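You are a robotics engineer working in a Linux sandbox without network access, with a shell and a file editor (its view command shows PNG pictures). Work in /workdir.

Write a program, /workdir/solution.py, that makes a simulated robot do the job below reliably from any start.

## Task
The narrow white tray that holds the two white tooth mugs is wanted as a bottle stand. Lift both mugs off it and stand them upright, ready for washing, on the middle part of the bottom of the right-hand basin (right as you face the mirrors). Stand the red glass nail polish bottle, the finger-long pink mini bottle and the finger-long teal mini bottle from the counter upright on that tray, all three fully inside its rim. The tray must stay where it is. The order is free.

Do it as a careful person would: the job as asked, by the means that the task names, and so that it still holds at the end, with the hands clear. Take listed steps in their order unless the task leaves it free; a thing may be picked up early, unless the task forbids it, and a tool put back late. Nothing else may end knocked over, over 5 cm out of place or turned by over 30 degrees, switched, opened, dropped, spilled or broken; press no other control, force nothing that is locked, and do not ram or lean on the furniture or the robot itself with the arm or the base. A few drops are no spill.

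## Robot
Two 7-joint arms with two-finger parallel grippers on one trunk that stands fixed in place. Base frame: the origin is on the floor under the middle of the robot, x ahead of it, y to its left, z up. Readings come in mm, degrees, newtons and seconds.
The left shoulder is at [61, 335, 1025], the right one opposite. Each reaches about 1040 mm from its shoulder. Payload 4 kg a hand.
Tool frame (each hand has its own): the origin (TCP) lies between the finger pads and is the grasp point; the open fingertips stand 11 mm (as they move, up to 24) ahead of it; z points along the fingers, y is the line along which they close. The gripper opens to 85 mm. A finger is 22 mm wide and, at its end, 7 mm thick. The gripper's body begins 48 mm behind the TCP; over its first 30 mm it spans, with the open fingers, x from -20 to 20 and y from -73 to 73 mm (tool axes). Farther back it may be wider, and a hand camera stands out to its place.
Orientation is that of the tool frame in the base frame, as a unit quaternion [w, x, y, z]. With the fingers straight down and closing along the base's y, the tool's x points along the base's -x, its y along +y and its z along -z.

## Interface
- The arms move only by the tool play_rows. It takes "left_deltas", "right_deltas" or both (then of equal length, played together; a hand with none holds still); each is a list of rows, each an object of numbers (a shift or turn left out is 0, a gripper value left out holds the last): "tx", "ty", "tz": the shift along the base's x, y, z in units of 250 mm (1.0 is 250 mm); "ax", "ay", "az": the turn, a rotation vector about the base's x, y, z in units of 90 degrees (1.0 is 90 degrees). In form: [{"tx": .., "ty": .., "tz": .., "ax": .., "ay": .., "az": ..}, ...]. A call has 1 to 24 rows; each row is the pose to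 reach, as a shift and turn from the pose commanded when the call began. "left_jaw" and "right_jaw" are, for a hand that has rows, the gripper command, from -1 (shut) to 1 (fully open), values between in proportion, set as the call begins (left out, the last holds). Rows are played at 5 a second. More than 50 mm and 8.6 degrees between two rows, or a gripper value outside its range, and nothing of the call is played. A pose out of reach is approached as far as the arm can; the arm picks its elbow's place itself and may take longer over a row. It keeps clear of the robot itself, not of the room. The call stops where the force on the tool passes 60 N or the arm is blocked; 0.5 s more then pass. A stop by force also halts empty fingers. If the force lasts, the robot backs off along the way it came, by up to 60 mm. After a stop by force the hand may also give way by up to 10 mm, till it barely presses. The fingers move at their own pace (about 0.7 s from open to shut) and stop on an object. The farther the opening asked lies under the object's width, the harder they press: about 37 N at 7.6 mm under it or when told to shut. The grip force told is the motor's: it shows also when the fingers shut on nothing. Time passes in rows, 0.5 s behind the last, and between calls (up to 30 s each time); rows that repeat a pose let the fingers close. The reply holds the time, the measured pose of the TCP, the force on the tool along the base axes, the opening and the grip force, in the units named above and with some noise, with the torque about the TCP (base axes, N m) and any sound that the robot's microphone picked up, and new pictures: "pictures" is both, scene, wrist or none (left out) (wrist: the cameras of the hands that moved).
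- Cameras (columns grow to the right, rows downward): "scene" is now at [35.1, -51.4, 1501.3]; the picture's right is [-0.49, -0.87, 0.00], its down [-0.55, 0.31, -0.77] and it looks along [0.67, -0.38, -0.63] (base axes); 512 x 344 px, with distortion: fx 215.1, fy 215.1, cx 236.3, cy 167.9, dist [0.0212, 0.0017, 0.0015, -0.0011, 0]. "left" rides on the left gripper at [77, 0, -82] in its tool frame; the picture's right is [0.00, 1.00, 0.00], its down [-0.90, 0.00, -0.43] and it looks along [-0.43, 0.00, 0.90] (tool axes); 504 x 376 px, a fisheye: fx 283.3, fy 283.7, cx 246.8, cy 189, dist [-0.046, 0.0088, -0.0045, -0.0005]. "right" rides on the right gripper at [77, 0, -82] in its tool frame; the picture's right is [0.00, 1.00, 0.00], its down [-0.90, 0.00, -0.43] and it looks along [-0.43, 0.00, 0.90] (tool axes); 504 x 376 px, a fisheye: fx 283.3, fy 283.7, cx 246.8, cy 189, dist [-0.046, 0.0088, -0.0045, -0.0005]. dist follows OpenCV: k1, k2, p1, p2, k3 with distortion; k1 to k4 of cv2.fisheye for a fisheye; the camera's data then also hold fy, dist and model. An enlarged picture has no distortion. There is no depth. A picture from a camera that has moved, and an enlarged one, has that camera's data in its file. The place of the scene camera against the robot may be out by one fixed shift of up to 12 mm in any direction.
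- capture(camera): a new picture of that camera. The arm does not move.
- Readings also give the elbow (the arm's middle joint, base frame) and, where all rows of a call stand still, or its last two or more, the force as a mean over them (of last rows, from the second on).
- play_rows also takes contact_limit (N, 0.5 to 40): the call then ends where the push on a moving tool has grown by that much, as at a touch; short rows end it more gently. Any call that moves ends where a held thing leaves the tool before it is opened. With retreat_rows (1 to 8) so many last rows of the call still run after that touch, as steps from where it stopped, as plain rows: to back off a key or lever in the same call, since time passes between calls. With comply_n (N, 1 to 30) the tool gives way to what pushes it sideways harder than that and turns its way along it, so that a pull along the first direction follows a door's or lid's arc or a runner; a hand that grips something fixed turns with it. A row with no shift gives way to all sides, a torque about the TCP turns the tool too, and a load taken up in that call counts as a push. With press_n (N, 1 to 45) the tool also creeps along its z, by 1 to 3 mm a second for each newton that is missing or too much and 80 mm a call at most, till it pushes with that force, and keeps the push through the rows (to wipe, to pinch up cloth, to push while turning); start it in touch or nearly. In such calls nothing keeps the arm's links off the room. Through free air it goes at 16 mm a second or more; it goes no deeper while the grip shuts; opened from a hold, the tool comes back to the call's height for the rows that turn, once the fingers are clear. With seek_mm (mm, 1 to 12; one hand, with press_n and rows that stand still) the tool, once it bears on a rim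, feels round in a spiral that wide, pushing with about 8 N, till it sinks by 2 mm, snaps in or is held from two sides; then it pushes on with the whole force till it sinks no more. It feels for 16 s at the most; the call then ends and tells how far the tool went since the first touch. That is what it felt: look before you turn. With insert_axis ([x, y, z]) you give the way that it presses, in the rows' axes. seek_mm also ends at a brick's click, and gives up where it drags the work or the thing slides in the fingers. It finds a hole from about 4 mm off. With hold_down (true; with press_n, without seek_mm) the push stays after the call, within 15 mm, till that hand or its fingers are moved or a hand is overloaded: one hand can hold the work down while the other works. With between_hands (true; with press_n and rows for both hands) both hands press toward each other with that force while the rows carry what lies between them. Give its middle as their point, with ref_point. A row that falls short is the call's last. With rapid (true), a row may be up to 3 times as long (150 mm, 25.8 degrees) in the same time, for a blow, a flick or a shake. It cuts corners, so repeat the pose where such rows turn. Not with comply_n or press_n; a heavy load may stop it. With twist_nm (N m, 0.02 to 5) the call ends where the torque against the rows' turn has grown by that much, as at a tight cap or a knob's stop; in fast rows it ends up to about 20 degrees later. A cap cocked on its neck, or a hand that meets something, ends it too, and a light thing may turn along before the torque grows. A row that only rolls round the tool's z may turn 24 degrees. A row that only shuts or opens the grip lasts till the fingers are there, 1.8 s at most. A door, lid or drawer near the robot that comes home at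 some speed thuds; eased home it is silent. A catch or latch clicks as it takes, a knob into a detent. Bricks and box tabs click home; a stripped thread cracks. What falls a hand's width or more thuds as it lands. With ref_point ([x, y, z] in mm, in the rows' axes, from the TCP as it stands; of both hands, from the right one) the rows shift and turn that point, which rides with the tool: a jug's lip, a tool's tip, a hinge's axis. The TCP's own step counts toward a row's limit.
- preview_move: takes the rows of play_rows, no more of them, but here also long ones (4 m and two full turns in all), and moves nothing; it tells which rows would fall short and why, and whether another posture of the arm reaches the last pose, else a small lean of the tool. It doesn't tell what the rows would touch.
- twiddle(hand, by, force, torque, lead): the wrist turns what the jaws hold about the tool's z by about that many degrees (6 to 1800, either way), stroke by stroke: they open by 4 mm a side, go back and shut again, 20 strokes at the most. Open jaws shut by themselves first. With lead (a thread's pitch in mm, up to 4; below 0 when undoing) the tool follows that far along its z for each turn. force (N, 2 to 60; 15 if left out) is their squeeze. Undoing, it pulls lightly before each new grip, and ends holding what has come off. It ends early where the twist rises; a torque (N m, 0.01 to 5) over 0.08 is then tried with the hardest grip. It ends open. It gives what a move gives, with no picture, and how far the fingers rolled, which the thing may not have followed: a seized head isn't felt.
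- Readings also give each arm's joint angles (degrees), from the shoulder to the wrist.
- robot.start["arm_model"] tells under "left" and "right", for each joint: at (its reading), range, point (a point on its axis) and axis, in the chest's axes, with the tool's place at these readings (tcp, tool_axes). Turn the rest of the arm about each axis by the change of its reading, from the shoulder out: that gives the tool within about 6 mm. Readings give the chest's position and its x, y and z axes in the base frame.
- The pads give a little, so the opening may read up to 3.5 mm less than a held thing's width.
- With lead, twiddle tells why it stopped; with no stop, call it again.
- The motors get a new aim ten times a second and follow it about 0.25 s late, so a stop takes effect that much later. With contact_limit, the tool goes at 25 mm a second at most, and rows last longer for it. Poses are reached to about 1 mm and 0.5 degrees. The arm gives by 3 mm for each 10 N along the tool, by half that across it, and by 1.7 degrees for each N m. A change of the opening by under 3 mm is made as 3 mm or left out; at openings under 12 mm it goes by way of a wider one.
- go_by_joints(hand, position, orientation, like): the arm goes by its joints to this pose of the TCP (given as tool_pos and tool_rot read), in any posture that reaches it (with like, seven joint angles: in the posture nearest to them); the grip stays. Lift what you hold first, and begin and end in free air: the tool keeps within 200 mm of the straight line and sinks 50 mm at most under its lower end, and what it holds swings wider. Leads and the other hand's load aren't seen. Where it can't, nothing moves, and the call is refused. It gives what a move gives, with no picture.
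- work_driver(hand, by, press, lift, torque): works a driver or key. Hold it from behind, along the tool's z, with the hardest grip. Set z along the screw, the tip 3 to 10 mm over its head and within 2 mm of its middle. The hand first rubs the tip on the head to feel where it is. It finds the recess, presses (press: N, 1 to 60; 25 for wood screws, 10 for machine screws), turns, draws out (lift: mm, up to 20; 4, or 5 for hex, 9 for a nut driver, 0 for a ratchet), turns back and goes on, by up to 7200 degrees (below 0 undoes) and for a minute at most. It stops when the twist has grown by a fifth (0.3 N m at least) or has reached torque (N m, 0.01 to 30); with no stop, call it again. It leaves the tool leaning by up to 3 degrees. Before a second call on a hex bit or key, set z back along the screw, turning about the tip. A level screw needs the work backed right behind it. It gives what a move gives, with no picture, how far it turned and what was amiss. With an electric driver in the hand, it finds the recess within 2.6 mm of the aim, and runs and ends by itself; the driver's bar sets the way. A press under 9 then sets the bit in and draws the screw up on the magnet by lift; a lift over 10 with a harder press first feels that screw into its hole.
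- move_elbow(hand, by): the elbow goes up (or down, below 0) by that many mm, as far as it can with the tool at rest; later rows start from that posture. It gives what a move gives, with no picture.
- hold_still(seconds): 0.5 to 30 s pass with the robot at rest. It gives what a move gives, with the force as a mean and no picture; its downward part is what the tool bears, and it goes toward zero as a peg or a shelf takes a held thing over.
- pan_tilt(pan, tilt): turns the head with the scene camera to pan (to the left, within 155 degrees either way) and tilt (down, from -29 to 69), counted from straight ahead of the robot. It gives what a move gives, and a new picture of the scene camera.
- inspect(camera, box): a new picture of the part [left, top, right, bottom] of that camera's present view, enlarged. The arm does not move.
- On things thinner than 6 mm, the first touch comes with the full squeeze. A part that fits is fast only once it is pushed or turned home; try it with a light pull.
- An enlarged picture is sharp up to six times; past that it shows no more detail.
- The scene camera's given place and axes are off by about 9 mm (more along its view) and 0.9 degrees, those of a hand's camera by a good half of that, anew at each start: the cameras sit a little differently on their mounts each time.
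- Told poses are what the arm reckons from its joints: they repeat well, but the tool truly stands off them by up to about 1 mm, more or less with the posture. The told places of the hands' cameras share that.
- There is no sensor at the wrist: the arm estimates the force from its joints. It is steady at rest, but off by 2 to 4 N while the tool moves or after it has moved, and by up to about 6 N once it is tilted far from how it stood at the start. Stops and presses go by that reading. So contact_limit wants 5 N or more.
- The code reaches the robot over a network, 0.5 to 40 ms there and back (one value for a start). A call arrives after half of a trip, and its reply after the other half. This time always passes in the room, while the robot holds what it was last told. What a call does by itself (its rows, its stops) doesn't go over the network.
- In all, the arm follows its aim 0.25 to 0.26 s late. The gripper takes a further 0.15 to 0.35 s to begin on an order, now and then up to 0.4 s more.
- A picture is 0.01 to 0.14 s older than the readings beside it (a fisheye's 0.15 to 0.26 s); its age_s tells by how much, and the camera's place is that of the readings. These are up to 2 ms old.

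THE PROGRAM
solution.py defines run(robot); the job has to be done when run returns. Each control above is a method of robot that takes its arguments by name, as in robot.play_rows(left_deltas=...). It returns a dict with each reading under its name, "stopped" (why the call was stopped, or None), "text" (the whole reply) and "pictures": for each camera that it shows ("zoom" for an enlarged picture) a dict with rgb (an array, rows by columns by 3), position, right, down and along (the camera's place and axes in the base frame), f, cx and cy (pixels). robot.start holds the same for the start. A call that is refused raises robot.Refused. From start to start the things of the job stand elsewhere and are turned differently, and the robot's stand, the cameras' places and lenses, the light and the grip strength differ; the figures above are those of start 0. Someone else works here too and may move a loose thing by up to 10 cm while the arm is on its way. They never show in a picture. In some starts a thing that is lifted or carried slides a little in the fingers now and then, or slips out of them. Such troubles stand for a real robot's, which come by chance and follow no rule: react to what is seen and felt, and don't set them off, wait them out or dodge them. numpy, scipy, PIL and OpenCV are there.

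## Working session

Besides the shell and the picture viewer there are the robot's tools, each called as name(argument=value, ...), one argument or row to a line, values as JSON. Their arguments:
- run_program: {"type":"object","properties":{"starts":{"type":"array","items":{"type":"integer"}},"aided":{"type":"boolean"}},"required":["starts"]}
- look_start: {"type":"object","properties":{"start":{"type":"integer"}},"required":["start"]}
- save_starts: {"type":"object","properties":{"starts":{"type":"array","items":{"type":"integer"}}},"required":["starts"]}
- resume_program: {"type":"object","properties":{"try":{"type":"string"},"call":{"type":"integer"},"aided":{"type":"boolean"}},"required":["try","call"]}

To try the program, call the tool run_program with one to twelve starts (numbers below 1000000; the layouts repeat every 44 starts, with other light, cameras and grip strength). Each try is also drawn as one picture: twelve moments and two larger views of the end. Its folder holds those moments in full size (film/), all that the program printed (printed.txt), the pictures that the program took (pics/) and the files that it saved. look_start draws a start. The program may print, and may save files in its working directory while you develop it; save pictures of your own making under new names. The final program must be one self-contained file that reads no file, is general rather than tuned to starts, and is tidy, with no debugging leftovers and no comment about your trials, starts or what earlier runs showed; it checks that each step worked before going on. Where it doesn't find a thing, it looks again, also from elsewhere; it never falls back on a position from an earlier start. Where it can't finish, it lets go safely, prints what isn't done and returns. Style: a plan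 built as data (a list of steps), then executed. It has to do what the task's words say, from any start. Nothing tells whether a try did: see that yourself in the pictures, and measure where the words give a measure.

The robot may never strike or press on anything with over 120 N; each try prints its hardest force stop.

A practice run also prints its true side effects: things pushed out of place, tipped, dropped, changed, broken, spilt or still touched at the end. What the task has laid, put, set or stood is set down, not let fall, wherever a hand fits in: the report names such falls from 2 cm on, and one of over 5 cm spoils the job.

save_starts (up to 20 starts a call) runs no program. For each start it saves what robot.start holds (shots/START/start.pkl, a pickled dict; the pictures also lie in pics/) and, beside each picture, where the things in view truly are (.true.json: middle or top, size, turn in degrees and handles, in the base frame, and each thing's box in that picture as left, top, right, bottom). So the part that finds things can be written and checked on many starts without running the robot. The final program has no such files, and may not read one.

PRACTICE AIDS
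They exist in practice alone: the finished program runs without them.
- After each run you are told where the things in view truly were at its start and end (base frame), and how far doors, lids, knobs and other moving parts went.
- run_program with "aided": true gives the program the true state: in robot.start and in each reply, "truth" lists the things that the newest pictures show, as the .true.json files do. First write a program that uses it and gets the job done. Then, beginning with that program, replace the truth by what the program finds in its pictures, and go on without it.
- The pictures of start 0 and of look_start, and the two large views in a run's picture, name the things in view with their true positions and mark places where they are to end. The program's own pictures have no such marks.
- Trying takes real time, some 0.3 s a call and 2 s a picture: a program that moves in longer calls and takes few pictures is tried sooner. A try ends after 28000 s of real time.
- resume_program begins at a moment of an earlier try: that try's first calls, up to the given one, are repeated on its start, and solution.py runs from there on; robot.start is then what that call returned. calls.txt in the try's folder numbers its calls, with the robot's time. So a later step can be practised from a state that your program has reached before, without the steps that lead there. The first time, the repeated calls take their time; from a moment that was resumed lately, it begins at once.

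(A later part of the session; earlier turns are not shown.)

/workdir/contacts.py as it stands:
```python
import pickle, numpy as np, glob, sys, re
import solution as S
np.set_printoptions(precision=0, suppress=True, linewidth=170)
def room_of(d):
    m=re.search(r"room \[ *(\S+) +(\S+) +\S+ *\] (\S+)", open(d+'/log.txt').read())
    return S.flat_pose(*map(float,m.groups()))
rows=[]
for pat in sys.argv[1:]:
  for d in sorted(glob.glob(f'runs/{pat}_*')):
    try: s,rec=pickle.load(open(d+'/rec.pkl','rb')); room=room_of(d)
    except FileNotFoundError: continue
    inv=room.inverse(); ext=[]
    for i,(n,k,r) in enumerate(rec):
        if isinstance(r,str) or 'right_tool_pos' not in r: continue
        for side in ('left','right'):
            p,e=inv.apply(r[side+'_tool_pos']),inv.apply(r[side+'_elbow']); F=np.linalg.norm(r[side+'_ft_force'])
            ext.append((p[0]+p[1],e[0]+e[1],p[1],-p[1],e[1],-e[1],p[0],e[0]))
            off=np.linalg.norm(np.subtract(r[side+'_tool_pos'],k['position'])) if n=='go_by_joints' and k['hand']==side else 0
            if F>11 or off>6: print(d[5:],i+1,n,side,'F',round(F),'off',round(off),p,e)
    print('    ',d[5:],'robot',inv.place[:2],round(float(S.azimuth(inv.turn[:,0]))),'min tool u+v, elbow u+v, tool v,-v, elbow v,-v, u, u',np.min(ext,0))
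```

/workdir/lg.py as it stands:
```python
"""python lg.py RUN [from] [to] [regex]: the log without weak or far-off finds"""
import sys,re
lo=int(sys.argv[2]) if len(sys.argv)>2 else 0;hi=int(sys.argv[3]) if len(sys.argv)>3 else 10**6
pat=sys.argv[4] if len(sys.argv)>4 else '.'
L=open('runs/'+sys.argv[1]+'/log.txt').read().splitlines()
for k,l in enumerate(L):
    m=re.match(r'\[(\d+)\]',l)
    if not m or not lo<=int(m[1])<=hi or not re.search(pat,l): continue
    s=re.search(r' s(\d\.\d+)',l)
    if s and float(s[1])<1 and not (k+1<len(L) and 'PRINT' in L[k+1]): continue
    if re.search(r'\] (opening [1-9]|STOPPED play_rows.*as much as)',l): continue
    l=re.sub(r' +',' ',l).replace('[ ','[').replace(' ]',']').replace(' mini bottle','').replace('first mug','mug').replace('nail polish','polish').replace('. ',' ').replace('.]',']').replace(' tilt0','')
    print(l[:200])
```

run_program(
  starts=[193,208,222,224,228,233,238,242,246,250,253,260],
  aided=true,
)

```text
start 193: the program ran to its end; ended at 467 s after 243 calls; force stops 0; side effects: none; picture: runs/036_start193/film.png
truly, at the start (base frame, mm): tooth mug middle [759.0, -431.0, 967.0], turned -47.0 degrees; far basin top [457.0, -479.0, 827.0], turned 135.0 degrees; tooth mug middle [710.0, -477.0, 967.0], turned -47.0 degrees; nail polish middle [303.0, -767.0, 848.0], turned -99.0 degrees; mug tray middle [733.0, -455.0, 931.0], turned -47.0 degrees; mini body lotion bottle middle [149.0, -697.0, 859.0], turned 58.0 degrees; mug tray top [733.0, -455.0, 929.0], turned -47.0 degrees; mini shampoo bottle middle [154.0, -888.0, 859.0], turned -152.0 degrees; far tap lever middle [588.0, -616.0, 1051.0], turned to -0.0 degrees (shut 0.0, open 25.0); far basin pop-up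 plug middle [484.0, -506.0, 843.0], slid to -9.0 (shut -9.0, open 3.0); squeegee middle [482.0, -795.0, 1016.0], turned 143.0 degrees; hand towel middle [826.0, -460.0, 1220.0], its own corners [[876.0, -452.0, 982.0], [740.0, -516.0, 996.0], [913.0, -426.0, 1235.0], [781.0, -366.0, 1240.0]], 8% lying open
truly, at the end (base frame, mm): tooth mug middle [408.0, -491.0, 864.0], turned -144.0 degrees; far basin top [457.0, -479.0, 827.0], turned 135.0 degrees; tooth mug middle [404.0, -574.0, 864.0], turned -116.0 degrees; nail polish middle [740.0, -461.0, 964.0], turned -167.0 degrees; mug tray middle [733.0, -455.0, 931.0], turned -47.0 degrees; mini body lotion bottle middle [692.0, -478.0, 975.0], turned 27.0 degrees; mug tray top [733.0, -455.0, 929.0], turned -47.0 degrees; mini shampoo bottle middle [762.0, -416.0, 975.0], turned -69.0 degrees; hair dryer button middle [-5.0, -961.0, 868.0], slid to -0.0 (shut 0.0, open 2.0); hair dryer middle [-46.0, -1003.0, 850.0], turned 125.0 degrees
truly, parts that move: far tap lever turns from 0 (shut) to 25 (open) degrees: -0 at the start, -0 to -0 on the way, -0 at the end; far basin pop-up plug slides from -9 (shut) to 3 (open) mm: -9 at the start, -9 to -9 on the way, -9 at the end; mirror door turns from 0 (shut) to 100 (open) degrees: 0 at the start, 0 to 0 on the way, 0 at the end; hair dryer button slides from 0 (shut) to 2 (open) mm: -0 at the start, -0 to -0 on the way, -0 at the end; near tap lever turns from 0 (shut) to 25 (open) degrees: -0 at the start, -0 to -0 on the way, -0 at the end
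[97] the nail polish has been moved
[243] Everything is in place.
calls 243 real 550s

start 208: the program ran to its end; ended at 393 s after 227 calls; force stops 0; side effects: none; picture: runs/036_start208/film.png
truly, at the start (base frame, mm): tooth mug middle [632.0, 635.0, 967.0], turned -138.0 degrees; far basin top [549.0, 387.0, 827.0], turned -135.0 degrees; tooth mug middle [587.0, 685.0, 967.0], turned -138.0 degrees; nail polish middle [931.0, 100.0, 848.0], turned -63.0 degrees; mug tray middle [609.0, 661.0, 931.0], turned -138.0 degrees; mini body lotion bottle middle [733.0, 94.0, 859.0], turned -49.0 degrees; mug tray top [609.0, 661.0, 929.0], turned -138.0 degrees; mini shampoo bottle middle [858.0, 14.0, 859.0], turned 144.0 degrees; cleaning rag middle [298.0, 623.0, 825.0], its own corners [[345.0, 701.0, 816.0], [236.0, 587.0, 816.0], [273.0, 552.0, 816.0], [369.0, 668.0, 816.0]], 53% lying open; hand towel middle [531.0, 755.0, 1220.0], its own corners [[523.0, 806.0, 982.0], [587.0, 672.0, 995.0], [497.0, 843.0, 1235.0], [436.0, 711.0, 1240.0]], 8% lying open; far tap lever middle [687.0, 517.0, 1051.0], turned to -0.0 degrees (shut 0.0, open 25.0); far basin pop-up plug middle [576.0, 414.0, 843.0], slid to -9.0 (shut -9.0, open 3.0)
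truly, at the end (base frame, mm): tooth mug middle [649.0, 333.0, 864.0], turned -178.0 degrees; far basin top [549.0, 387.0, 827.0], turned -135.0 degrees; tooth mug middle [565.0, 339.0, 864.0], turned 77.0 degrees; nail polish middle [633.0, 626.0, 964.0], turned 5.0 degrees; mug tray middle [609.0, 661.0, 931.0], turned -138.0 degrees; mini body lotion bottle middle [572.0, 686.0, 975.0], turned -20.0 degrees; mug tray top [609.0, 661.0, 929.0], turned -138.0 degrees; mini shampoo bottle middle [615.0, 665.0, 975.0], turned -128.0 degrees; big flush button middle [283.0, -632.0, 1044.0], slid to -0.0 (shut 0.0, open 5.0); near tap lever middle [198.0, 1006.0, 1051.0], turned to -0.0 degrees (shut 0.0, open 25.0); near basin pop-up plug middle [88.0, 902.0, 843.0], slid to -9.0 (shut -9.0, open 3.0); toilet roll middle [448.0, -575.0, 794.0], turned 0.0 degrees; cleaning rag middle [298.0, 623.0, 825.0], its own corners [[345.0, 701.0, 816.0], [236.0, 587.0, 816.0], [273.0, 552.0, 816.0], [369.0, 668.0, 816.0]], 53% lying open; hand soap pump middle [90.0, 1136.0, 1081.0], slid to -0.0 (shut 0.0, open 13.0)
truly, parts that move: far tap lever turns from 0 (shut) to 25 (open) degrees: -0 at the start, -0 to -0 on the way, -0 at the end; far basin pop-up plug slides from -9 (shut) to 3 (open) mm: -9 at the start, -9 to -9 on the way, -9 at the end; near tap lever turns from 0 (shut) to 25 (open) degrees: -0 at the start, -0 to -0 on the way, -0 at the end; near basin pop-up plug slides from -9 (shut) to 3 (open) mm: -9 at the start, -9 to -9 on the way, -9 at the end; hand soap pump slides from 0 (shut) to 13 (open) mm: -0 at the start, -0 to -0 on the way, -0 at the end; hair dryer button slides from 0 (shut) to 2 (open) mm: -0 at the start, -0 to -0 on the way, -0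 at the end; big flush button slides from 0 (shut) to 5 (open) mm: -0 at the start, -0 to -0 on the way, -0 at the end; small flush button slides from 0 (shut) to 5 (open) mm: -0 at the start, -0 to -0 on the way, -0 at the end
[227] Everything is in place.
calls 227 real 517s

start 222: the program ran to its end; ended at 378 s after 221 calls; force stops 0; side effects: none; picture: runs/036_start222/film.png
truly, at the start (base frame, mm): tooth mug middle [895.0, -7.0, 967.0], turned -41.0 degrees; far basin top [662.0, -165.0, 827.0], turned -180.0 degrees; tooth mug middle [851.0, -57.0, 967.0], turned -41.0 degrees; nail polish middle [589.0, -491.0, 848.0], turned 87.0 degrees; mug tray middle [871.0, -33.0, 931.0], turned -41.0 degrees; mini body lotion bottle middle [600.0, -611.0, 859.0], turned 98.0 degrees; mug tray top [871.0, -33.0, 929.0], turned -41.0 degrees; mini shampoo bottle middle [782.0, -577.0, 859.0], turned 131.0 degrees; cleaning rag middle [652.0, 180.0, 825.0], its own corners [[740.0, 202.0, 816.0], [582.0, 198.0, 816.0], [584.0, 147.0, 816.0], [734.0, 161.0, 816.0]], 53% lying open; far basin pop-up plug middle [700.0, -165.0, 843.0], slid to -9.0 (shut -9.0, open 3.0)
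truly, at the end (base frame, mm): tooth mug middle [636.0, -207.0, 864.0], turned -122.0 degrees; far basin top [662.0, -165.0, 827.0], turned -180.0 degrees; tooth mug middle [690.0, -271.0, 864.0], turned -113.0 degrees; nail polish middle [905.0, -5.0, 964.0], turned 66.0 degrees; mug tray middle [871.0, -33.0, 931.0], turned -41.0 degrees; mini body lotion bottle middle [872.0, -31.0, 975.0], turned 67.0 degrees; mug tray top [871.0, -33.0, 929.0], turned -41.0 degrees; mini shampoo bottle middle [834.0, -60.0, 975.0], turned 160.0 degrees
truly, parts that move: far basin pop-up plug slides from -9 (shut) to 3 (open) mm: -9 at the start, -9 to -9 on the way, -9 at the end; far tap lever turns from 0 (shut) to 25 (open) degrees: -0 at the start, -0 to -0 on the way, -0 at the end; mirror door turns from 0 (shut) to 100 (open) degrees: 0 at the start, 0 to 0 on the way, 0 at the end; near basin pop-up plug slides from -9 (shut) to 3 (open) mm: -9 at the start, -9 to -9 on the way, -9 at the end; hair dryer button slides from 0 (shut) to 2 (open) mm: -0 at the start, -0 to -0 on the way, -0 at the end
[221] Everything is in place.
calls 221 real 486s

start 224: the program ran to its end; ended at 427 s after 227 calls; force stops 0; side effects: none; picture: runs/036_start224/film.png
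truly, at the start (base frame, mm): tooth mug middle [880.0, 100.0, 967.0], turned -8.0 degrees; far basin top [662.0, -165.0, 827.0], turned 180.0 degrees; tooth mug middle [870.0, 34.0, 967.0], turned -8.0 degrees; nail polish middle [740.0, -579.0, 848.0], turned 29.0 degrees; mug tray middle [875.0, 66.0, 931.0], turned -8.0 degrees; mini body lotion bottle middle [721.0, -643.0, 859.0], turned 45.0 degrees; mug tray top [875.0, 66.0, 929.0], turned -8.0 degrees; mini shampoo bottle middle [666.0, -495.0, 859.0], turned 30.0 degrees
truly, at the end (base frame, mm): tooth mug middle [695.0, -271.0, 864.0], turned -57.0 degrees; far basin top [662.0, -165.0, 827.0], turned 180.0 degrees; tooth mug middle [639.0, -209.0, 864.0], turned -78.0 degrees; nail polish middle [873.0, 23.0, 964.0], turned 79.0 degrees; mug tray middle [875.0, 66.0, 931.0], turned -8.0 degrees; mini body lotion bottle middle [890.0, 109.0, 975.0], turned 85.0 degrees; mug tray top [875.0, 66.0, 929.0], turned -8.0 degrees; mini shampoo bottle middle [863.0, 65.0, 975.0], turned 0.0 degrees
truly, parts that move: far tap lever turns from 0 (shut) to 25 (open) degrees: -0 at the start, -0 to -0 on the way, -0 at the end; far basin pop-up plug slides from -9 (shut) to 3 (open) mm: -9 at the start, -9 to -9 on the way, -9 at the end; mirror door turns from 0 (shut) to 100 (open) degrees: 0 at the start, 0 to 0 on the way, 0 at the end; hair dryer button slides from 0 (shut) to 2 (open) mm: -0 at the start, -0 to -0 on the way, -0 at the end; near basin pop-up plug slides from -9 (shut) to 3 (open) mm: -9 at the start, -9 to -9 on the way, -9 at the end; near tap lever turns from 0 (shut) to 25 (open) degrees: -0 at the start, -0 to -0 on the way, -0 at the end; hand soap pump slides from 0 (shut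) to 13 (open) mm: -0 at the start, -0 to -0 on the way, -0 at the end
[227] Everything is in place.
calls 227 real 618s

start 228: the program ran to its end; ended at 383 s after 223 calls; force stops 0; side effects: none; picture: runs/036_start228/film.png
truly, at the start (base frame, mm): tooth mug middle [809.0, -31.0, 967.0], turned 156.0 degrees; far basin top [612.0, -165.0, 827.0], turned 180.0 degrees; tooth mug middle [836.0, 30.0, 967.0], turned 156.0 degrees; mug tray middle [823.0, 1.0, 931.0], turned 156.0 degrees; mini body lotion bottle middle [750.0, -563.0, 859.0], turned -138.0 degrees; mug tray top [823.0, 1.0, 929.0], turned 156.0 degrees; mini shampoo bottle middle [676.0, -584.0, 859.0], turned 9.0 degrees; near basin pop-up plug middle [650.0, 525.0, 843.0], slid to -9.0 (shut -9.0, open 3.0); near tap lever middle [801.0, 521.0, 1051.0], turned to -0.0 degrees (shut 0.0, open 25.0)
truly, at the end (base frame, mm): tooth mug middle [639.0, -273.0, 864.0], turned 176.0 degrees; far basin top [612.0, -165.0, 827.0], turned 180.0 degrees; tooth mug middle [584.0, -210.0, 864.0], turned 57.0 degrees; nail polish middle [822.0, 4.0, 964.0], turned -65.0 degrees; mug tray middle [823.0, 1.0, 931.0], turned 156.0 degrees; mini body lotion bottle middle [852.0, 36.0, 975.0], turned -101.0 degrees; mug tray top [823.0, 1.0, 929.0], turned 156.0 degrees; mini shampoo bottle middle [816.0, -47.0, 975.0], turned 36.0 degrees
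truly, parts that move: near basin pop-up plug slides from -9 (shut) to 3 (open) mm: -9 at the start, -9 to -9 on the way, -9 at the end; near tap lever turns from 0 (shut) to 25 (open) degrees: -0 at the start, -0 to -0 on the way, -0 at the end; far tap lever turns from 0 (shut) to 25 (open) degrees: -0 at the start, -0 to -0 on the way, -0 at the end; far basin pop-up plug slides from -9 (shut) to 3 (open) mm: -9 at the start, -9 to -9 on the way, -9 at the end; mirror door turns from 0 (shut) to 100 (open) degrees: 0 at the start, 0 to 0 on the way, 0 at the end; hair dryer button slides from 0 (shut) to 2 (open) mm: -0 at the start, -0 to -0 on the way, -0 at the end; hand soap pump slides from 0 (shut) to 13 (open) mm: -0 at the start, -0 to -0 on the way, -0 at the end
[223] Everything is in place.
calls 223 real 523s

start 233: the program ran to its end; ended at 474 s after 257 calls; force stops 0; side effects: none; picture: runs/036_start233/film.png
truly, at the start (base frame, mm): tooth mug middle [660.0, -537.0, 967.0], turned 135.0 degrees; far basin top [351.0, -514.0, 827.0], turned 135.0 degrees; tooth mug middle [707.0, -489.0, 967.0], turned 135.0 degrees; nail polish middle [185.0, -879.0, 848.0], turned 18.0 degrees; mug tray middle [684.0, -512.0, 931.0], turned 135.0 degrees; mini body lotion bottle middle [91.0, -835.0, 859.0], turned 16.0 degrees; mug tray top [684.0, -512.0, 929.0], turned 135.0 degrees; mini shampoo bottle middle [40.0, -865.0, 859.0], turned 20.0 degrees; far tap lever middle [482.0, -652.0, 1051.0], turned to -0.0 degrees (shut 0.0, open 25.0); far basin pop-up plug middle [378.0, -541.0, 843.0], slid to -9.0 (shut -9.0, open 3.0); hand towel middle [720.0, -496.0, 1220.0], its own corners [[770.0, -488.0, 982.0], [629.0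, -553.0, 996.0], [807.0, -462.0, 1235.0], [674.0, -402.0, 1240.0]], 8% lying open; cleaning rag middle [588.0, -263.0, 825.0], its own corners [[666.0, -310.0, 816.0], [551.0, -201.0, 816.0], [517.0, -238.0, 816.0], [633.0, -334.0, 816.0]], 53% lying open
truly, at the end (base frame, mm): tooth mug middle [660.0, -537.0, 967.0], turned 135.0 degrees; far basin top [351.0, -514.0, 827.0], turned 135.0 degrees; tooth mug middle [707.0, -489.0, 967.0], turned 135.0 degrees; nail polish middle [185.0, -879.0, 848.0], turned 18.0 degrees; mug tray middle [684.0, -512.0, 931.0], turned 135.0 degrees; mini body lotion bottle middle [91.0, -835.0, 859.0], turned 16.0 degrees; mug tray top [684.0, -512.0, 929.0], turned 135.0 degrees; mini shampoo bottle middle [40.0, -865.0, 859.0], turned 20.0 degrees; squeegee middle [376.0, -830.0, 1016.0], turned 143.0 degrees; far tap lever middle [482.0, -652.0, 1051.0], turned to -0.0 degrees (shut 0.0, open 25.0); far basin pop-up plug middle [378.0, -541.0, 843.0], slid to -9.0 (shut -9.0, open 3.0)
truly, parts that move: far tap lever turns from 0 (shut) to 25 (open) degrees: -0 at the start, -0 to -0 on the way, -0 at the end; far basin pop-up plug slides from -9 (shut) to 3 (open) mm: -9 at the start, -9 to -9 on the way, -9 at the end; near basin pop-up plug slides from -9 (shut) to 3 (open) mm: -9 at the start, -9 to -9 on the way, -9 at the end; near tap lever turns from 0 (shut) to 25 (open) degrees: -0 at the start, -0 to -0 on the way, -0 at the end; hand soap pump slides from 0 (shut) to 13 (open) mm: -0 at the start, -0 to -0 on the way, -0 at the end
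[41] the left hand fell short: it was held back by 7 mm
[130] the left hand fell short: it was held back by 3 mm
[257] Not in place: first mug, second mug, nail polish, pink mini bottle, teal mini bottle
calls 257 real 665s

start 238: the program ran to its end; ended at 429 s after 255 calls; force stops 0; side effects: none; picture: runs/036_start238/film.png
truly, at the start (base frame, mm): tooth mug middle [469.0, 713.0, 967.0], turned 89.0 degrees; far basin top [479.0, 458.0, 827.0], turned -135.0 degrees; tooth mug middle [536.0, 712.0, 967.0], turned 89.0 degrees; nail polish middle [897.0, 197.0, 848.0], turned 134.0 degrees; mug tray middle [504.0, 712.0, 931.0], turned 89.0 degrees; mini body lotion bottle middle [824.0, 84.0, 859.0], turned -2.0 degrees; mug tray top [504.0, 712.0, 929.0], turned 89.0 degrees; mini shampoo bottle middle [774.0, 314.0, 859.0], turned 165.0 degrees; cleaning rag middle [227.0, 694.0, 825.0], its own corners [[275.0, 772.0, 816.0], [165.0, 657.0, 816.0], [202.0, 623.0, 816.0], [299.0, 739.0, 816.0]], 53% lying open; hand towel middle [460.0, 826.0, 1220.0], its own corners [[452.0, 876.0, 982.0], [515.0, 740.0, 996.0], [426.0, 913.0, 1235.0], [367.0, 780.0, 1239.0]], 8% lying open; near tap lever middle [127.0, 1076.0, 1051.0], turned to -0.0 degrees (shut 0.0, open 25.0)
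truly, at the end (base frame, mm): tooth mug middle [575.0, 407.0, 864.0], turned 60.0 degrees; far basin top [479.0, 458.0, 827.0], turned -135.0 degrees; tooth mug middle [495.0, 410.0, 864.0], turned -10.0 degrees; nail polish middle [459.0, 708.0, 964.0], turned -133.0 degrees; mug tray middle [504.0, 712.0, 931.0], turned 89.0 degrees; mini body lotion bottle middle [549.0, 721.0, 975.0], turned 79.0 degrees; mug tray top [504.0, 712.0, 929.0], turned 89.0 degrees; mini shampoo bottle middle [501.0, 710.0, 975.0], turned 157.0 degrees; big flush button middle [212.0, -561.0, 1044.0], slid to -0.0 (shut 0.0, open 5.0); cleaning rag middle [227.0, 694.0, 825.0], its own corners [[275.0, 772.0, 816.0], [165.0, 657.0, 816.0], [202.0, 623.0, 816.0], [299.0, 739.0, 816.0]], 53% lying open; toilet roll middle [377.0, -504.0, 794.0], turned 0.0 degrees; small flush button middle [99.0, -561.0, 1044.0], slid to -0.0 (shut 0.0, open 5.0)
truly, parts that move: near tap lever turns from 0 (shut) to 25 (open) degrees: -0 at the start, -0 to -0 on the way, -0 at the end; near basin pop-up plug slides from -9 (shut) to 3 (open) mm: -9 at the start, -9 to -9 on the way, -9 at the end; far tap lever turns from 0 (shut) to 25 (open) degrees: -0 at the start, -0 to -0 on the way, -0 at the end; far basin pop-up plug slides from -9 (shut) to 3 (open) mm: -9 at the start, -9 to -9 on the way, -9 at the end; hair dryer button slides from 0 (shut) to 2 (open) mm: -0 at the start, -0 to -0 on the way, -0 at the end; mirror door turns from 0 (shut) to 100 (open) degrees: 0 at the start, 0 to 0 on the way, 0 at the end; big flush button slides from 0 (shut) to 5 (open) mm: -0 at the start, -0 to -0 on the way, -0 at the end; small flush button slides from 0 (shut) to 5 (open) mm: -0 at the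 start, -0 to -0 on the way, -0 at the end
[255] Everything is in place.
calls 255 real 500s

start 242: the program ran to its end; ended at 389 s after 220 calls; force stops 0; side effects: none; picture: runs/036_start242/film.png
truly, at the start (base frame, mm): tooth mug middle [828.0, 21.0, 967.0], turned -151.0 degrees; far basin top [612.0, -165.0, 827.0], turned 180.0 degrees; tooth mug middle [795.0, 80.0, 967.0], turned -151.0 degrees; nail polish middle [690.0, -550.0, 848.0], turned -81.0 degrees; mug tray middle [811.0, 52.0, 931.0], turned -151.0 degrees; mini body lotion bottle middle [534.0, -532.0, 859.0], turned -132.0 degrees; mug tray top [811.0, 52.0, 929.0], turned -151.0 degrees; mini shampoo bottle middle [652.0, -679.0, 859.0], turned -108.0 degrees; near basin pop-up plug middle [650.0, 525.0, 843.0], slid to -9.0 (shut -9.0, open 3.0); near tap lever middle [801.0, 521.0, 1051.0], turned to -0.0 degrees (shut 0.0, open 25.0); hand soap pump middle [818.0, 689.0, 1081.0], slid to -0.0 (shut 0.0, open 13.0); hand soap dispenser middle [822.0, 697.0, 992.0], turned -30.0 degrees; soap tray middle [822.0, 722.0, 931.0], turned 180.0 degrees
truly, at the end (base frame, mm): tooth mug middle [589.0, -210.0, 864.0], turned 116.0 degrees; far basin top [612.0, -165.0, 827.0], turned 180.0 degrees; tooth mug middle [644.0, -274.0, 864.0], turned -151.0 degrees; nail polish middle [838.0, 18.0, 964.0], turned -83.0 degrees; mug tray middle [811.0, 52.0, 931.0], turned -151.0 degrees; mini body lotion bottle middle [811.0, 48.0, 975.0], turned -163.0 degrees; mug tray top [811.0, 52.0, 929.0], turned -151.0 degrees; mini shampoo bottle middle [780.0, 88.0, 975.0], turned -7.0 degrees
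truly, parts that move: near basin pop-up plug slides from -9 (shut) to 3 (open) mm: -9 at the start, -9 to -9 on the way, -9 at the end; near tap lever turns from 0 (shut) to 25 (open) degrees: -0 at the start, -0 to -0 on the way, -0 at the end; hand soap pump slides from 0 (shut) to 13 (open) mm: -0 at the start, -0 to -0 on the way, -0 at the end; far tap lever turns from 0 (shut) to 25 (open) degrees: -0 at the start, -0 to -0 on the way, -0 at the end; far basin pop-up plug slides from -9 (shut) to 3 (open) mm: -9 at the start, -9 to -9 on the way, -9 at the end; mirror door turns from 0 (shut) to 100 (open) degrees: 0 at the start, 0 to 0 on the way, 0 at the end; hair dryer button slides from 0 (shut) to 2 (open) mm: -0 at the start, -0 to -0 on the way, -0 at the end
[220] Everything is in place.
calls 220 real 546s

start 246: the program ran to its end; ended at 396 s after 222 calls; force stops 0; side effects: none; picture: runs/036_start246/film.png
truly, at the start (base frame, mm): tooth mug middle [844.0, 90.0, 967.0], turned -180.0 degrees; far basin top [612.0, -65.0, 827.0], turned -180.0 degrees; tooth mug middle [844.0, 157.0, 967.0], turned 180.0 degrees; nail polish middle [670.0, -408.0, 848.0], turned 17.0 degrees; mug tray middle [844.0, 125.0, 931.0], turned 180.0 degrees; mini body lotion bottle middle [759.0, -572.0, 859.0], turned 149.0 degrees; mug tray top [844.0, 125.0, 929.0], turned 180.0 degrees; mini shampoo bottle middle [561.0, -466.0, 859.0], turned 96.0 degrees; near basin pop-up plug middle [650.0, 625.0, 843.0], slid to -9.0 (shut -9.0, open 3.0); near tap lever middle [801.0, 621.0, 1051.0], turned to -0.0 degrees (shut 0.0, open 25.0); hand soap dispenser middle [822.0, 797.0, 992.0], turned -30.0 degrees; cleaning rag middle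 [602.0, 280.0, 825.0], its own corners [[690.0, 302.0, 816.0], [532.0, 298.0, 816.0], [534.0, 247.0, 816.0], [684.0, 261.0, 816.0]], 53% lying open
truly, at the end (base frame, mm): tooth mug middle [646.0, -175.0, 864.0], turned 93.0 degrees; far basin top [612.0, -65.0, 827.0], turned -180.0 degrees; tooth mug middle [586.0, -111.0, 864.0], turned 86.0 degrees; nail polish middle [855.0, 126.0, 964.0], turned -24.0 degrees; mug tray middle [844.0, 125.0, 931.0], turned -180.0 degrees; mini body lotion bottle middle [837.0, 174.0, 975.0], turned -102.0 degrees; mug tray top [844.0, 125.0, 929.0], turned -180.0 degrees; mini shampoo bottle middle [836.0, 82.0, 975.0], turned 66.0 degrees; hair dryer button middle [626.0, -734.0, 868.0], slid to -0.0 (shut 0.0, open 2.0)
truly, parts that move: near basin pop-up plug slides from -9 (shut) to 3 (open) mm: -9 at the start, -9 to -9 on the way, -9 at the end; near tap lever turns from 0 (shut) to 25 (open) degrees: -0 at the start, -0 to -0 on the way, -0 at the end; far tap lever turns from 0 (shut) to 25 (open) degrees: -0 at the start, -0 to -0 on the way, -0 at the end; far basin pop-up plug slides from -9 (shut) to 3 (open) mm: -9 at the start, -9 to -9 on the way, -9 at the end; mirror door turns from 0 (shut) to 100 (open) degrees: 0 at the start, 0 to 0 on the way, 0 at the end; hair dryer button slides from 0 (shut) to 2 (open) mm: -0 at the start, -0 to -0 on the way, -0 at the end; vacuum button slides from 0 (shut) to 2 (open) mm: -0 at the start, -0 to -0 on the way, -0 at the end
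[222] Everything is in place.
calls 222 real 584s

start 250: the program ran to its end; ended at 382 s after 223 calls; force stops 0; side effects: none; picture: runs/036_start250/film.png
truly, at the start (base frame, mm): tooth mug middle [881.0, 21.0, 967.0], turned -153.0 degrees; far basin top [662.0, -165.0, 827.0], turned 180.0 degrees; tooth mug middle [850.0, 80.0, 967.0], turned -153.0 degrees; nail polish middle [605.0, -611.0, 848.0], turned 88.0 degrees; mug tray middle [865.0, 52.0, 931.0], turned -153.0 degrees; mini body lotion bottle middle [739.0, -687.0, 859.0], turned 64.0 degrees; mug tray top [865.0, 52.0, 929.0], turned -153.0 degrees; mini shampoo bottle middle [707.0, -618.0, 859.0], turned 32.0 degrees; near basin pop-up plug middle [700.0, 525.0, 843.0], slid to -9.0 (shut -9.0, open 3.0)
truly, at the end (base frame, mm): tooth mug middle [635.0, -211.0, 864.0], turned 127.0 degrees; far basin top [662.0, -165.0, 827.0], turned 180.0 degrees; tooth mug middle [690.0, -274.0, 864.0], turned -154.0 degrees; nail polish middle [881.0, 11.0, 964.0], turned 165.0 degrees; mug tray middle [865.0, 52.0, 931.0], turned -153.0 degrees; mini body lotion bottle middle [877.0, 56.0, 975.0], turned 63.0 degrees; mug tray top [865.0, 52.0, 929.0], turned -153.0 degrees; mini shampoo bottle middle [837.0, 87.0, 975.0], turned 99.0 degrees
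truly, parts that move: near basin pop-up plug slides from -9 (shut) to 3 (open) mm: -9 at the start, -9 to -9 on the way, -9 at the end; far tap lever turns from 0 (shut) to 25 (open) degrees: -0 at the start, -0 to -0 on the way, -0 at the end; far basin pop-up plug slides from -9 (shut) to 3 (open) mm: -9 at the start, -9 to -9 on the way, -9 at the end; mirror door turns from 0 (shut) to 100 (open) degrees: 0 at the start, 0 to 0 on the way, 0 at the end; hair dryer button slides from 0 (shut) to 2 (open) mm: -0 at the start, -0 to -0 on the way, -0 at the end; near tap lever turns from 0 (shut) to 25 (open) degrees: -0 at the start, -0 to -0 on the way, -0 at the end
[223] Everything is in place.
calls 223 real 557s

start 253: the program ran to its end; ended at 478 s after 281 calls; force stops 0; side effects: none; picture: runs/036_start253/film.png
truly, at the start (base frame, mm): tooth mug middle [484.0, 644.0, 967.0], turned -142.0 degrees; far basin top [479.0, 387.0, 827.0], turned -135.0 degrees; tooth mug middle [443.0, 697.0, 967.0], turned -142.0 degrees; nail polish middle [866.0, 19.0, 848.0], turned -15.0 degrees; mug tray middle [462.0, 672.0, 931.0], turned -142.0 degrees; mini body lotion bottle middle [728.0, 194.0, 859.0], turned 165.0 degrees; mug tray top [462.0, 672.0, 929.0], turned -142.0 degrees; mini shampoo bottle middle [856.0, 87.0, 859.0], turned -126.0 degrees; far tap lever middle [616.0, 517.0, 1051.0], turned to -0.0 degrees (shut 0.0, open 25.0); hand towel middle [461.0, 755.0, 1220.0], its own corners [[452.0, 806.0, 982.0], [523.0, 665.0, 998.0], [426.0, 843.0, 1235.0], [367.0, 709.0, 1239.0]], 9% lying open; far basin pop-up plug middle [506.0, 414.0, 843.0], slid to -9.0 (shut -9.0, open 3.0); cleaning rag middle [227.0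, 623.0, 825.0], its own corners [[275.0, 701.0, 816.0], [165.0, 587.0, 816.0], [202.0, 552.0, 816.0], [299.0, 668.0, 816.0]], 53% lying open; squeegee middle [795.0, 411.0, 1016.0], turned -127.0 degrees
truly, at the end (base frame, mm): tooth mug middle [580.0, 340.0, 864.0], turned 133.0 degrees; far basin top [479.0, 387.0, 827.0], turned -135.0 degrees; tooth mug middle [494.0, 341.0, 864.0], turned 157.0 degrees; nail polish middle [468.0, 679.0, 964.0], turned 37.0 degrees; mug tray middle [462.0, 672.0, 931.0], turned -142.0 degrees; mini body lotion bottle middle [425.0, 702.0, 975.0], turned -131.0 degrees; mug tray top [462.0, 672.0, 929.0], turned -142.0 degrees; mini shampoo bottle middle [483.0, 630.0, 975.0], turned -20.0 degrees; near tap lever middle [127.0, 1006.0, 1051.0], turned to -0.0 degrees (shut 0.0, open 25.0); big flush button middle [212.0, -632.0, 1044.0], slid to -0.0 (shut 0.0, open 5.0); near basin pop-up plug middle [18.0, 902.0, 843.0], slid to -9.0 (shut -9.0, open 3.0); cleaning rag middle [227.0, 623.0, 825.0], its own corners [[275.0, 701.0, 816.0], [165.0, 587.0, 816.0], [202.0, 552.0, 816.0], [299.0, 668.0, 816.0]], 53% lying open; toilet roll middle [377.0, -575.0, 794.0], turned 0.0 degrees; hand soap pump middle [20.0, 1136.0, 1081.0], slid to -0.0 (shut 0.0, open 13.0); hand towel middle [459.0, 756.0, 1220.0], its own corners [[447.0, 810.0, 983.0], [503.0, 669.0, 997.0], [422.0, 846.0, 1237.0], [388.0, 694.0, 1237.0]], 9% lying open
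truly, parts that move: far tap lever turns from 0 (shut) to 25 (open) degrees: -0 at the start, -0 to -0 on the way, -0 at the end; far basin pop-up plug slides from -9 (shut) to 3 (open) mm: -9 at the start, -9 to -9 on the way, -9 at the end; big flush button slides from 0 (shut) to 5 (open) mm: -0 at the start, -0 to -0 on the way, -0 at the end; hair dryer button slides from 0 (shut) to 2 (open) mm: -0 at the start, -0 to -0 on the way, -0 at the end; near tap lever turns from 0 (shut) to 25 (open) degrees: -0 at the start, -0 to -0 on the way, -0 at the end; mirror door turns from 0 (shut) to 100 (open) degrees: 0 at the start, 0 to 0 on the way, 0 at the end; small flush button slides from 0 (shut) to 5 (open) mm: -0 at the start, -0 to -0 on the way, -0 at the end; near basin pop-up plug slides from -9 (shut) to 3 (open) mm: -9 at the start, -9 to -9 on the way, -9 at the end
[135] the pink mini bottle isn't where it was expected
[281] Everything is in place.
calls 281 real 608s

start 260: the program ran to its end; ended at 536 s after 316 calls; force stops 0; side effects: none; picture: runs/036_start260/film.png
truly, at the start (base frame, mm): tooth mug middle [946.0, 173.0, 967.0], turned -39.0 degrees; far basin top [712.0, -65.0, 827.0], turned -180.0 degrees; tooth mug middle [904.0, 121.0, 967.0], turned -38.0 degrees; nail polish middle [770.0, -580.0, 848.0], turned 74.0 degrees; mug tray middle [922.0, 146.0, 931.0], turned -38.0 degrees; mini body lotion bottle middle [634.0, -383.0, 859.0], turned -8.0 degrees; mug tray top [922.0, 146.0, 929.0], turned -38.0 degrees; mini shampoo bottle middle [715.0, -553.0, 859.0], turned 122.0 degrees
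truly, at the end (base frame, mm): tooth mug middle [690.0, -107.0, 864.0], turned -119.0 degrees; far basin top [712.0, -65.0, 827.0], turned -180.0 degrees; tooth mug middle [746.0, -173.0, 864.0], turned 1.0 degrees; nail polish middle [928.0, 143.0, 964.0], turned -134.0 degrees; mug tray middle [922.0, 146.0, 931.0], turned -38.0 degrees; mini body lotion bottle middle [944.0, 188.0, 975.0], turned 34.0 degrees; mug tray top [922.0, 146.0, 929.0], turned -38.0 degrees; mini shampoo bottle middle [887.0, 117.0, 975.0], turned 114.0 degrees
truly, parts that move: far tap lever turns from 0 (shut) to 25 (open) degrees: -0 at the start, -0 to -0 on the way, -0 at the end; far basin pop-up plug slides from -9 (shut) to 3 (open) mm: -9 at the start, -9 to -9 on the way, -9 at the end; hair dryer button slides from 0 (shut) to 2 (open) mm: -0 at the start, -0 to -0 on the way, -0 at the end; near tap lever turns from 0 (shut) to 25 (open) degrees: -0 at the start, -0 to -0 on the way, -0 at the end; near basin pop-up plug slides from -9 (shut) to 3 (open) mm: -9 at the start, -9 to -9 on the way, -9 at the end; mirror door turns from 0 (shut) to 100 (open) degrees: 0 at the start, 0 to 0 on the way, 0 at the end
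[316] Everything is in place.
calls 316 real 695s
```

```bash
cd /workdir && python lg.py 036_start233 0 140 | cut -c1-220; python summ.py 036; python contacts.py 036 | grep -v robot
```

```text
[0] vanity [734.2 -74.9 0] -45.04 0.33
[4] camera [-0.1 -5.2 8.4]
[5] camera [-1.5 -0.5 8.2]
[6] refit [38.8 105 0] 0.34 1.07
[6] room [835.9 -28.2 0] -44.70 TRUE at [-2.9 -686.4 827] yaw 135.0
[11] tray [223 -202.8 929] 90.17 0.28 ERR [-9.4 247.9 0] yaw 0.5
[11] tray [192 -59.7 929] -5.07 0.28 ERR [-40.3 391 0] yaw 85.2
[11] tray [206.5 200.4 929] -91.28 0.38 ERR [-25.8 651.1 0] yaw -1.0
[24] lie mug [156.7 264.5 957.3] e0.52 c0.83 s1.23 ERR [-60.3 648.6 -9.7]
[27] lie mug [184.9 276.7 957.3] e0.50 c0.93 s1.20 ERR [-36 659.2 -9.7]
[27] lie mug [169.2 271.4 957.3] e0.43 c0.93 s1.02 ERR [-51.8 653.9 -9.7]
[27] in sight 1.00 score 1.02 blended ERR [-51.8 653.9 -9.7]
[27] lie mug [156.7 264.5 957.3] e0.52 c0.83 s1.23 ERR [-60.3 648.6 -9.7]
[30] lie mug [170 271.4 957.3] e0.42 c0.93 s1.00 ERR [-51 653.9 -9.7]
[30] lie mug [170.4 271.6 957.3] e0.42 c0.93 s1.01 ERR [-50.6 654.1 -9.7]
[30] in sight 1.00 score 1.01 blended ERR [-50.6 654.1 -9.7]
[36] lie mug [239.6 -457.7 841.3] e0.42 c0.83 s1.01 ERR [3.6 -2.2 -125.7]
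[39] in sight 1.00 score 0.73 blended ERR [8.8 5.5 -125.7]
[39] lie mug [239.6 -457.7 841.3] e0.42 c0.83 s1.01 ERR [3.6 -2.2 -125.7]
[41] glide it was held back by 7 mm [0.1 1.4 6.9] F [-1 0 6.9] [55 64 -20 49 80 35 -78]
[41] PRINT the left hand fell short: it was held back by 7 mm
[59] lie mug [273.4 266.8 953.3] e0.56 c0.83 s1.33 ERR [18.6 715.2 -13.7]
[59] lie mug [273.4 266.8 953.3] e0.56 c0.83 s1.33 ERR [18.6 715.2 -13.7]
[72] lie mug [288.3 246.5 953.3] e0.46 c0.83 s1.08 ERR [26 687.5 -13.7]
[72] lie mug [16.2 194.6 874.3] e0.44 c0.83 s1.06 ERR [-253.8 610.5 -92.7]
[75] in sight 1.00 score 0.21 blended ERR [-258.8 616.4 -89.2]
[75] lie mug [288.3 246.5 953.3] e0.46 c0.83 s1.08 ERR [26 687.5 -13.7]
[75] lie mug [16.2 194.6 874.3] e0.44 c0.83 s1.06 ERR [-253.8 610.5 -92.7]
[78] in sight 1.00 score 0.19 blended ERR [-254 612.7 -91.4]
[84] lie mug [-45.3 -610.8 841.3] e0.44 c0.83 s1.06 ERR [-315.7 -125.3 -125.7]
[87] in sight 1.00 score 0.70 blended ERR [-319.5 -125.9 -125.7]
[87] lie mug [-45.3 -610.8 841.3] e0.44 c0.83 s1.06 ERR [-315.7 -125.3 -125.7]
[90] in sight 1.00 score 0.84 blended ERR [-313.5 -111 -125.7]
[90] lie polish [8.3 -387.2 827] e0.37 c0.63 s1.10 ERR [-92.5 675.6 -21]
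[93] in sight 1.00 score 0.11 blended ERR [-100.6 682.1 -21]
[101] lie mug [247.3 63.3 953.3] e0.50 c0.83 s1.18 ERR [16.8 518.9 -13.7]
[101] lie mug [186.6 244.5 953.3] e0.56 c0.82 s1.33 ERR [-62 696.6 -13.7]
[104] in sight 1.00 score 0.70 blended ERR [-56.8 690.9 -13.7]
[107] lie mug [250.7 72.3 953.3] e0.47 c0.92 s1.12 ERR [10.6 527.2 -13.7]
[107] in sight 1.00 score 1.12 blended ERR [10.6 527.2 -13.7]
[107] lie mug [247.3 63.3 953.3] e0.50 c0.83 s1.18 ERR [16.8 518.9 -13.7]
[107] lie mug [186.6 244.5 953.3] e0.56 c0.82 s1.33 ERR [-62 696.6 -13.7]
[110] in sight 1.00 score 0.69 blended ERR [-56.7 689.9 -13.7]
[113] lie mug [260.1 74.3 953.3] e0.47 c0.93 s1.13 ERR [20.1 529.2 -13.7]
[113] lie mug [251.1 72.4 953.3] e0.47 c0.92 s1.13 ERR [11 527.3 -13.7]
[113] in sight 1.00 score 1.13 blended ERR [11 527.3 -13.7]
[120] lie mug [-33 -551.1 841.3] e0.52 c0.83 s1.24 ERR [-303.4 -65.4 -125.7]
[120] lie mug [-31.6 -412 841.3] e0.53 c0.83 s1.27 ERR [-301.6 7 -125.7]
[123] in sight 1.00 score 0.78 blended ERR [-314 4.9 -125.7]
[124] REFUSED go_by_joints it found no way there; nothing moved
[126] REFUSED go_by_joints it found no way there; nothing moved
[128] REFUSED go_by_joints it found no way there; nothing moved
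[130] glide it was held back by 3 mm [2.7 5.2 -0.6] F [0 -1.7 0.7] [68 62 -59 64 -84 -93 71]
[130] PRINT the left hand fell short: it was held back by 3 mm
036_start193 margins [8, 10, 9] mugs [[-26, -43], [30, -105]] [] slides []
036_start208 margins [11, 10, 14] mugs [[33, -109], [-23, -45]] [] slides []
036_start222 margins [10, 20, 11] mugs [[-26, -42], [28, -106]] [] slides []
036_start224 margins [11, 12, 9] mugs [[33, -106], [-23, -44]] [] slides []
036_start228 margins [15, 9, 8] mugs [[27, -108], [-28, -45]] [] slides []
036_start233 margins [-565, -618, -677] mugs [[235, 202], [234, 269]] [] slides []
036_start238 margins [9, 11, 19] mugs [[32, -104], [-23, -45]] [] slides []
036_start242 margins [10, 19, 10] mugs [[-23, -45], [32, -109]] [] slides [('159', ' 5.7 -0.2  0.7')]
036_start246 margins [6, 8, 13] mugs [[34, -110], [-26, -46]] [] slides [('35', '-6.7  1.5 13.2'), ('38', '-7.1  1.5 13.1'), ('42', '-8.4  1.7 14.2')]
036_start250 margins [10, 8, 12] mugs [[-27, -46], [28, -109]] [] slides []
036_start253 margins [8, 10, 11] mugs [[38, -105], [-22, -43]] [] slides []
036_start260 margins [11, 10, 11] mugs [[-22, -42], [34, -108]] [] slides [('89', ' 3.3 -0.8 -4.1')]
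036_start233 37 go_by_joints left F 6 off 7 [  84. -447.  940.] [-433. -356. 1213.]
036_start233 40 play_rows left F 12 off 0 [  85. -446.  939.] [-433. -355. 1214.]
```

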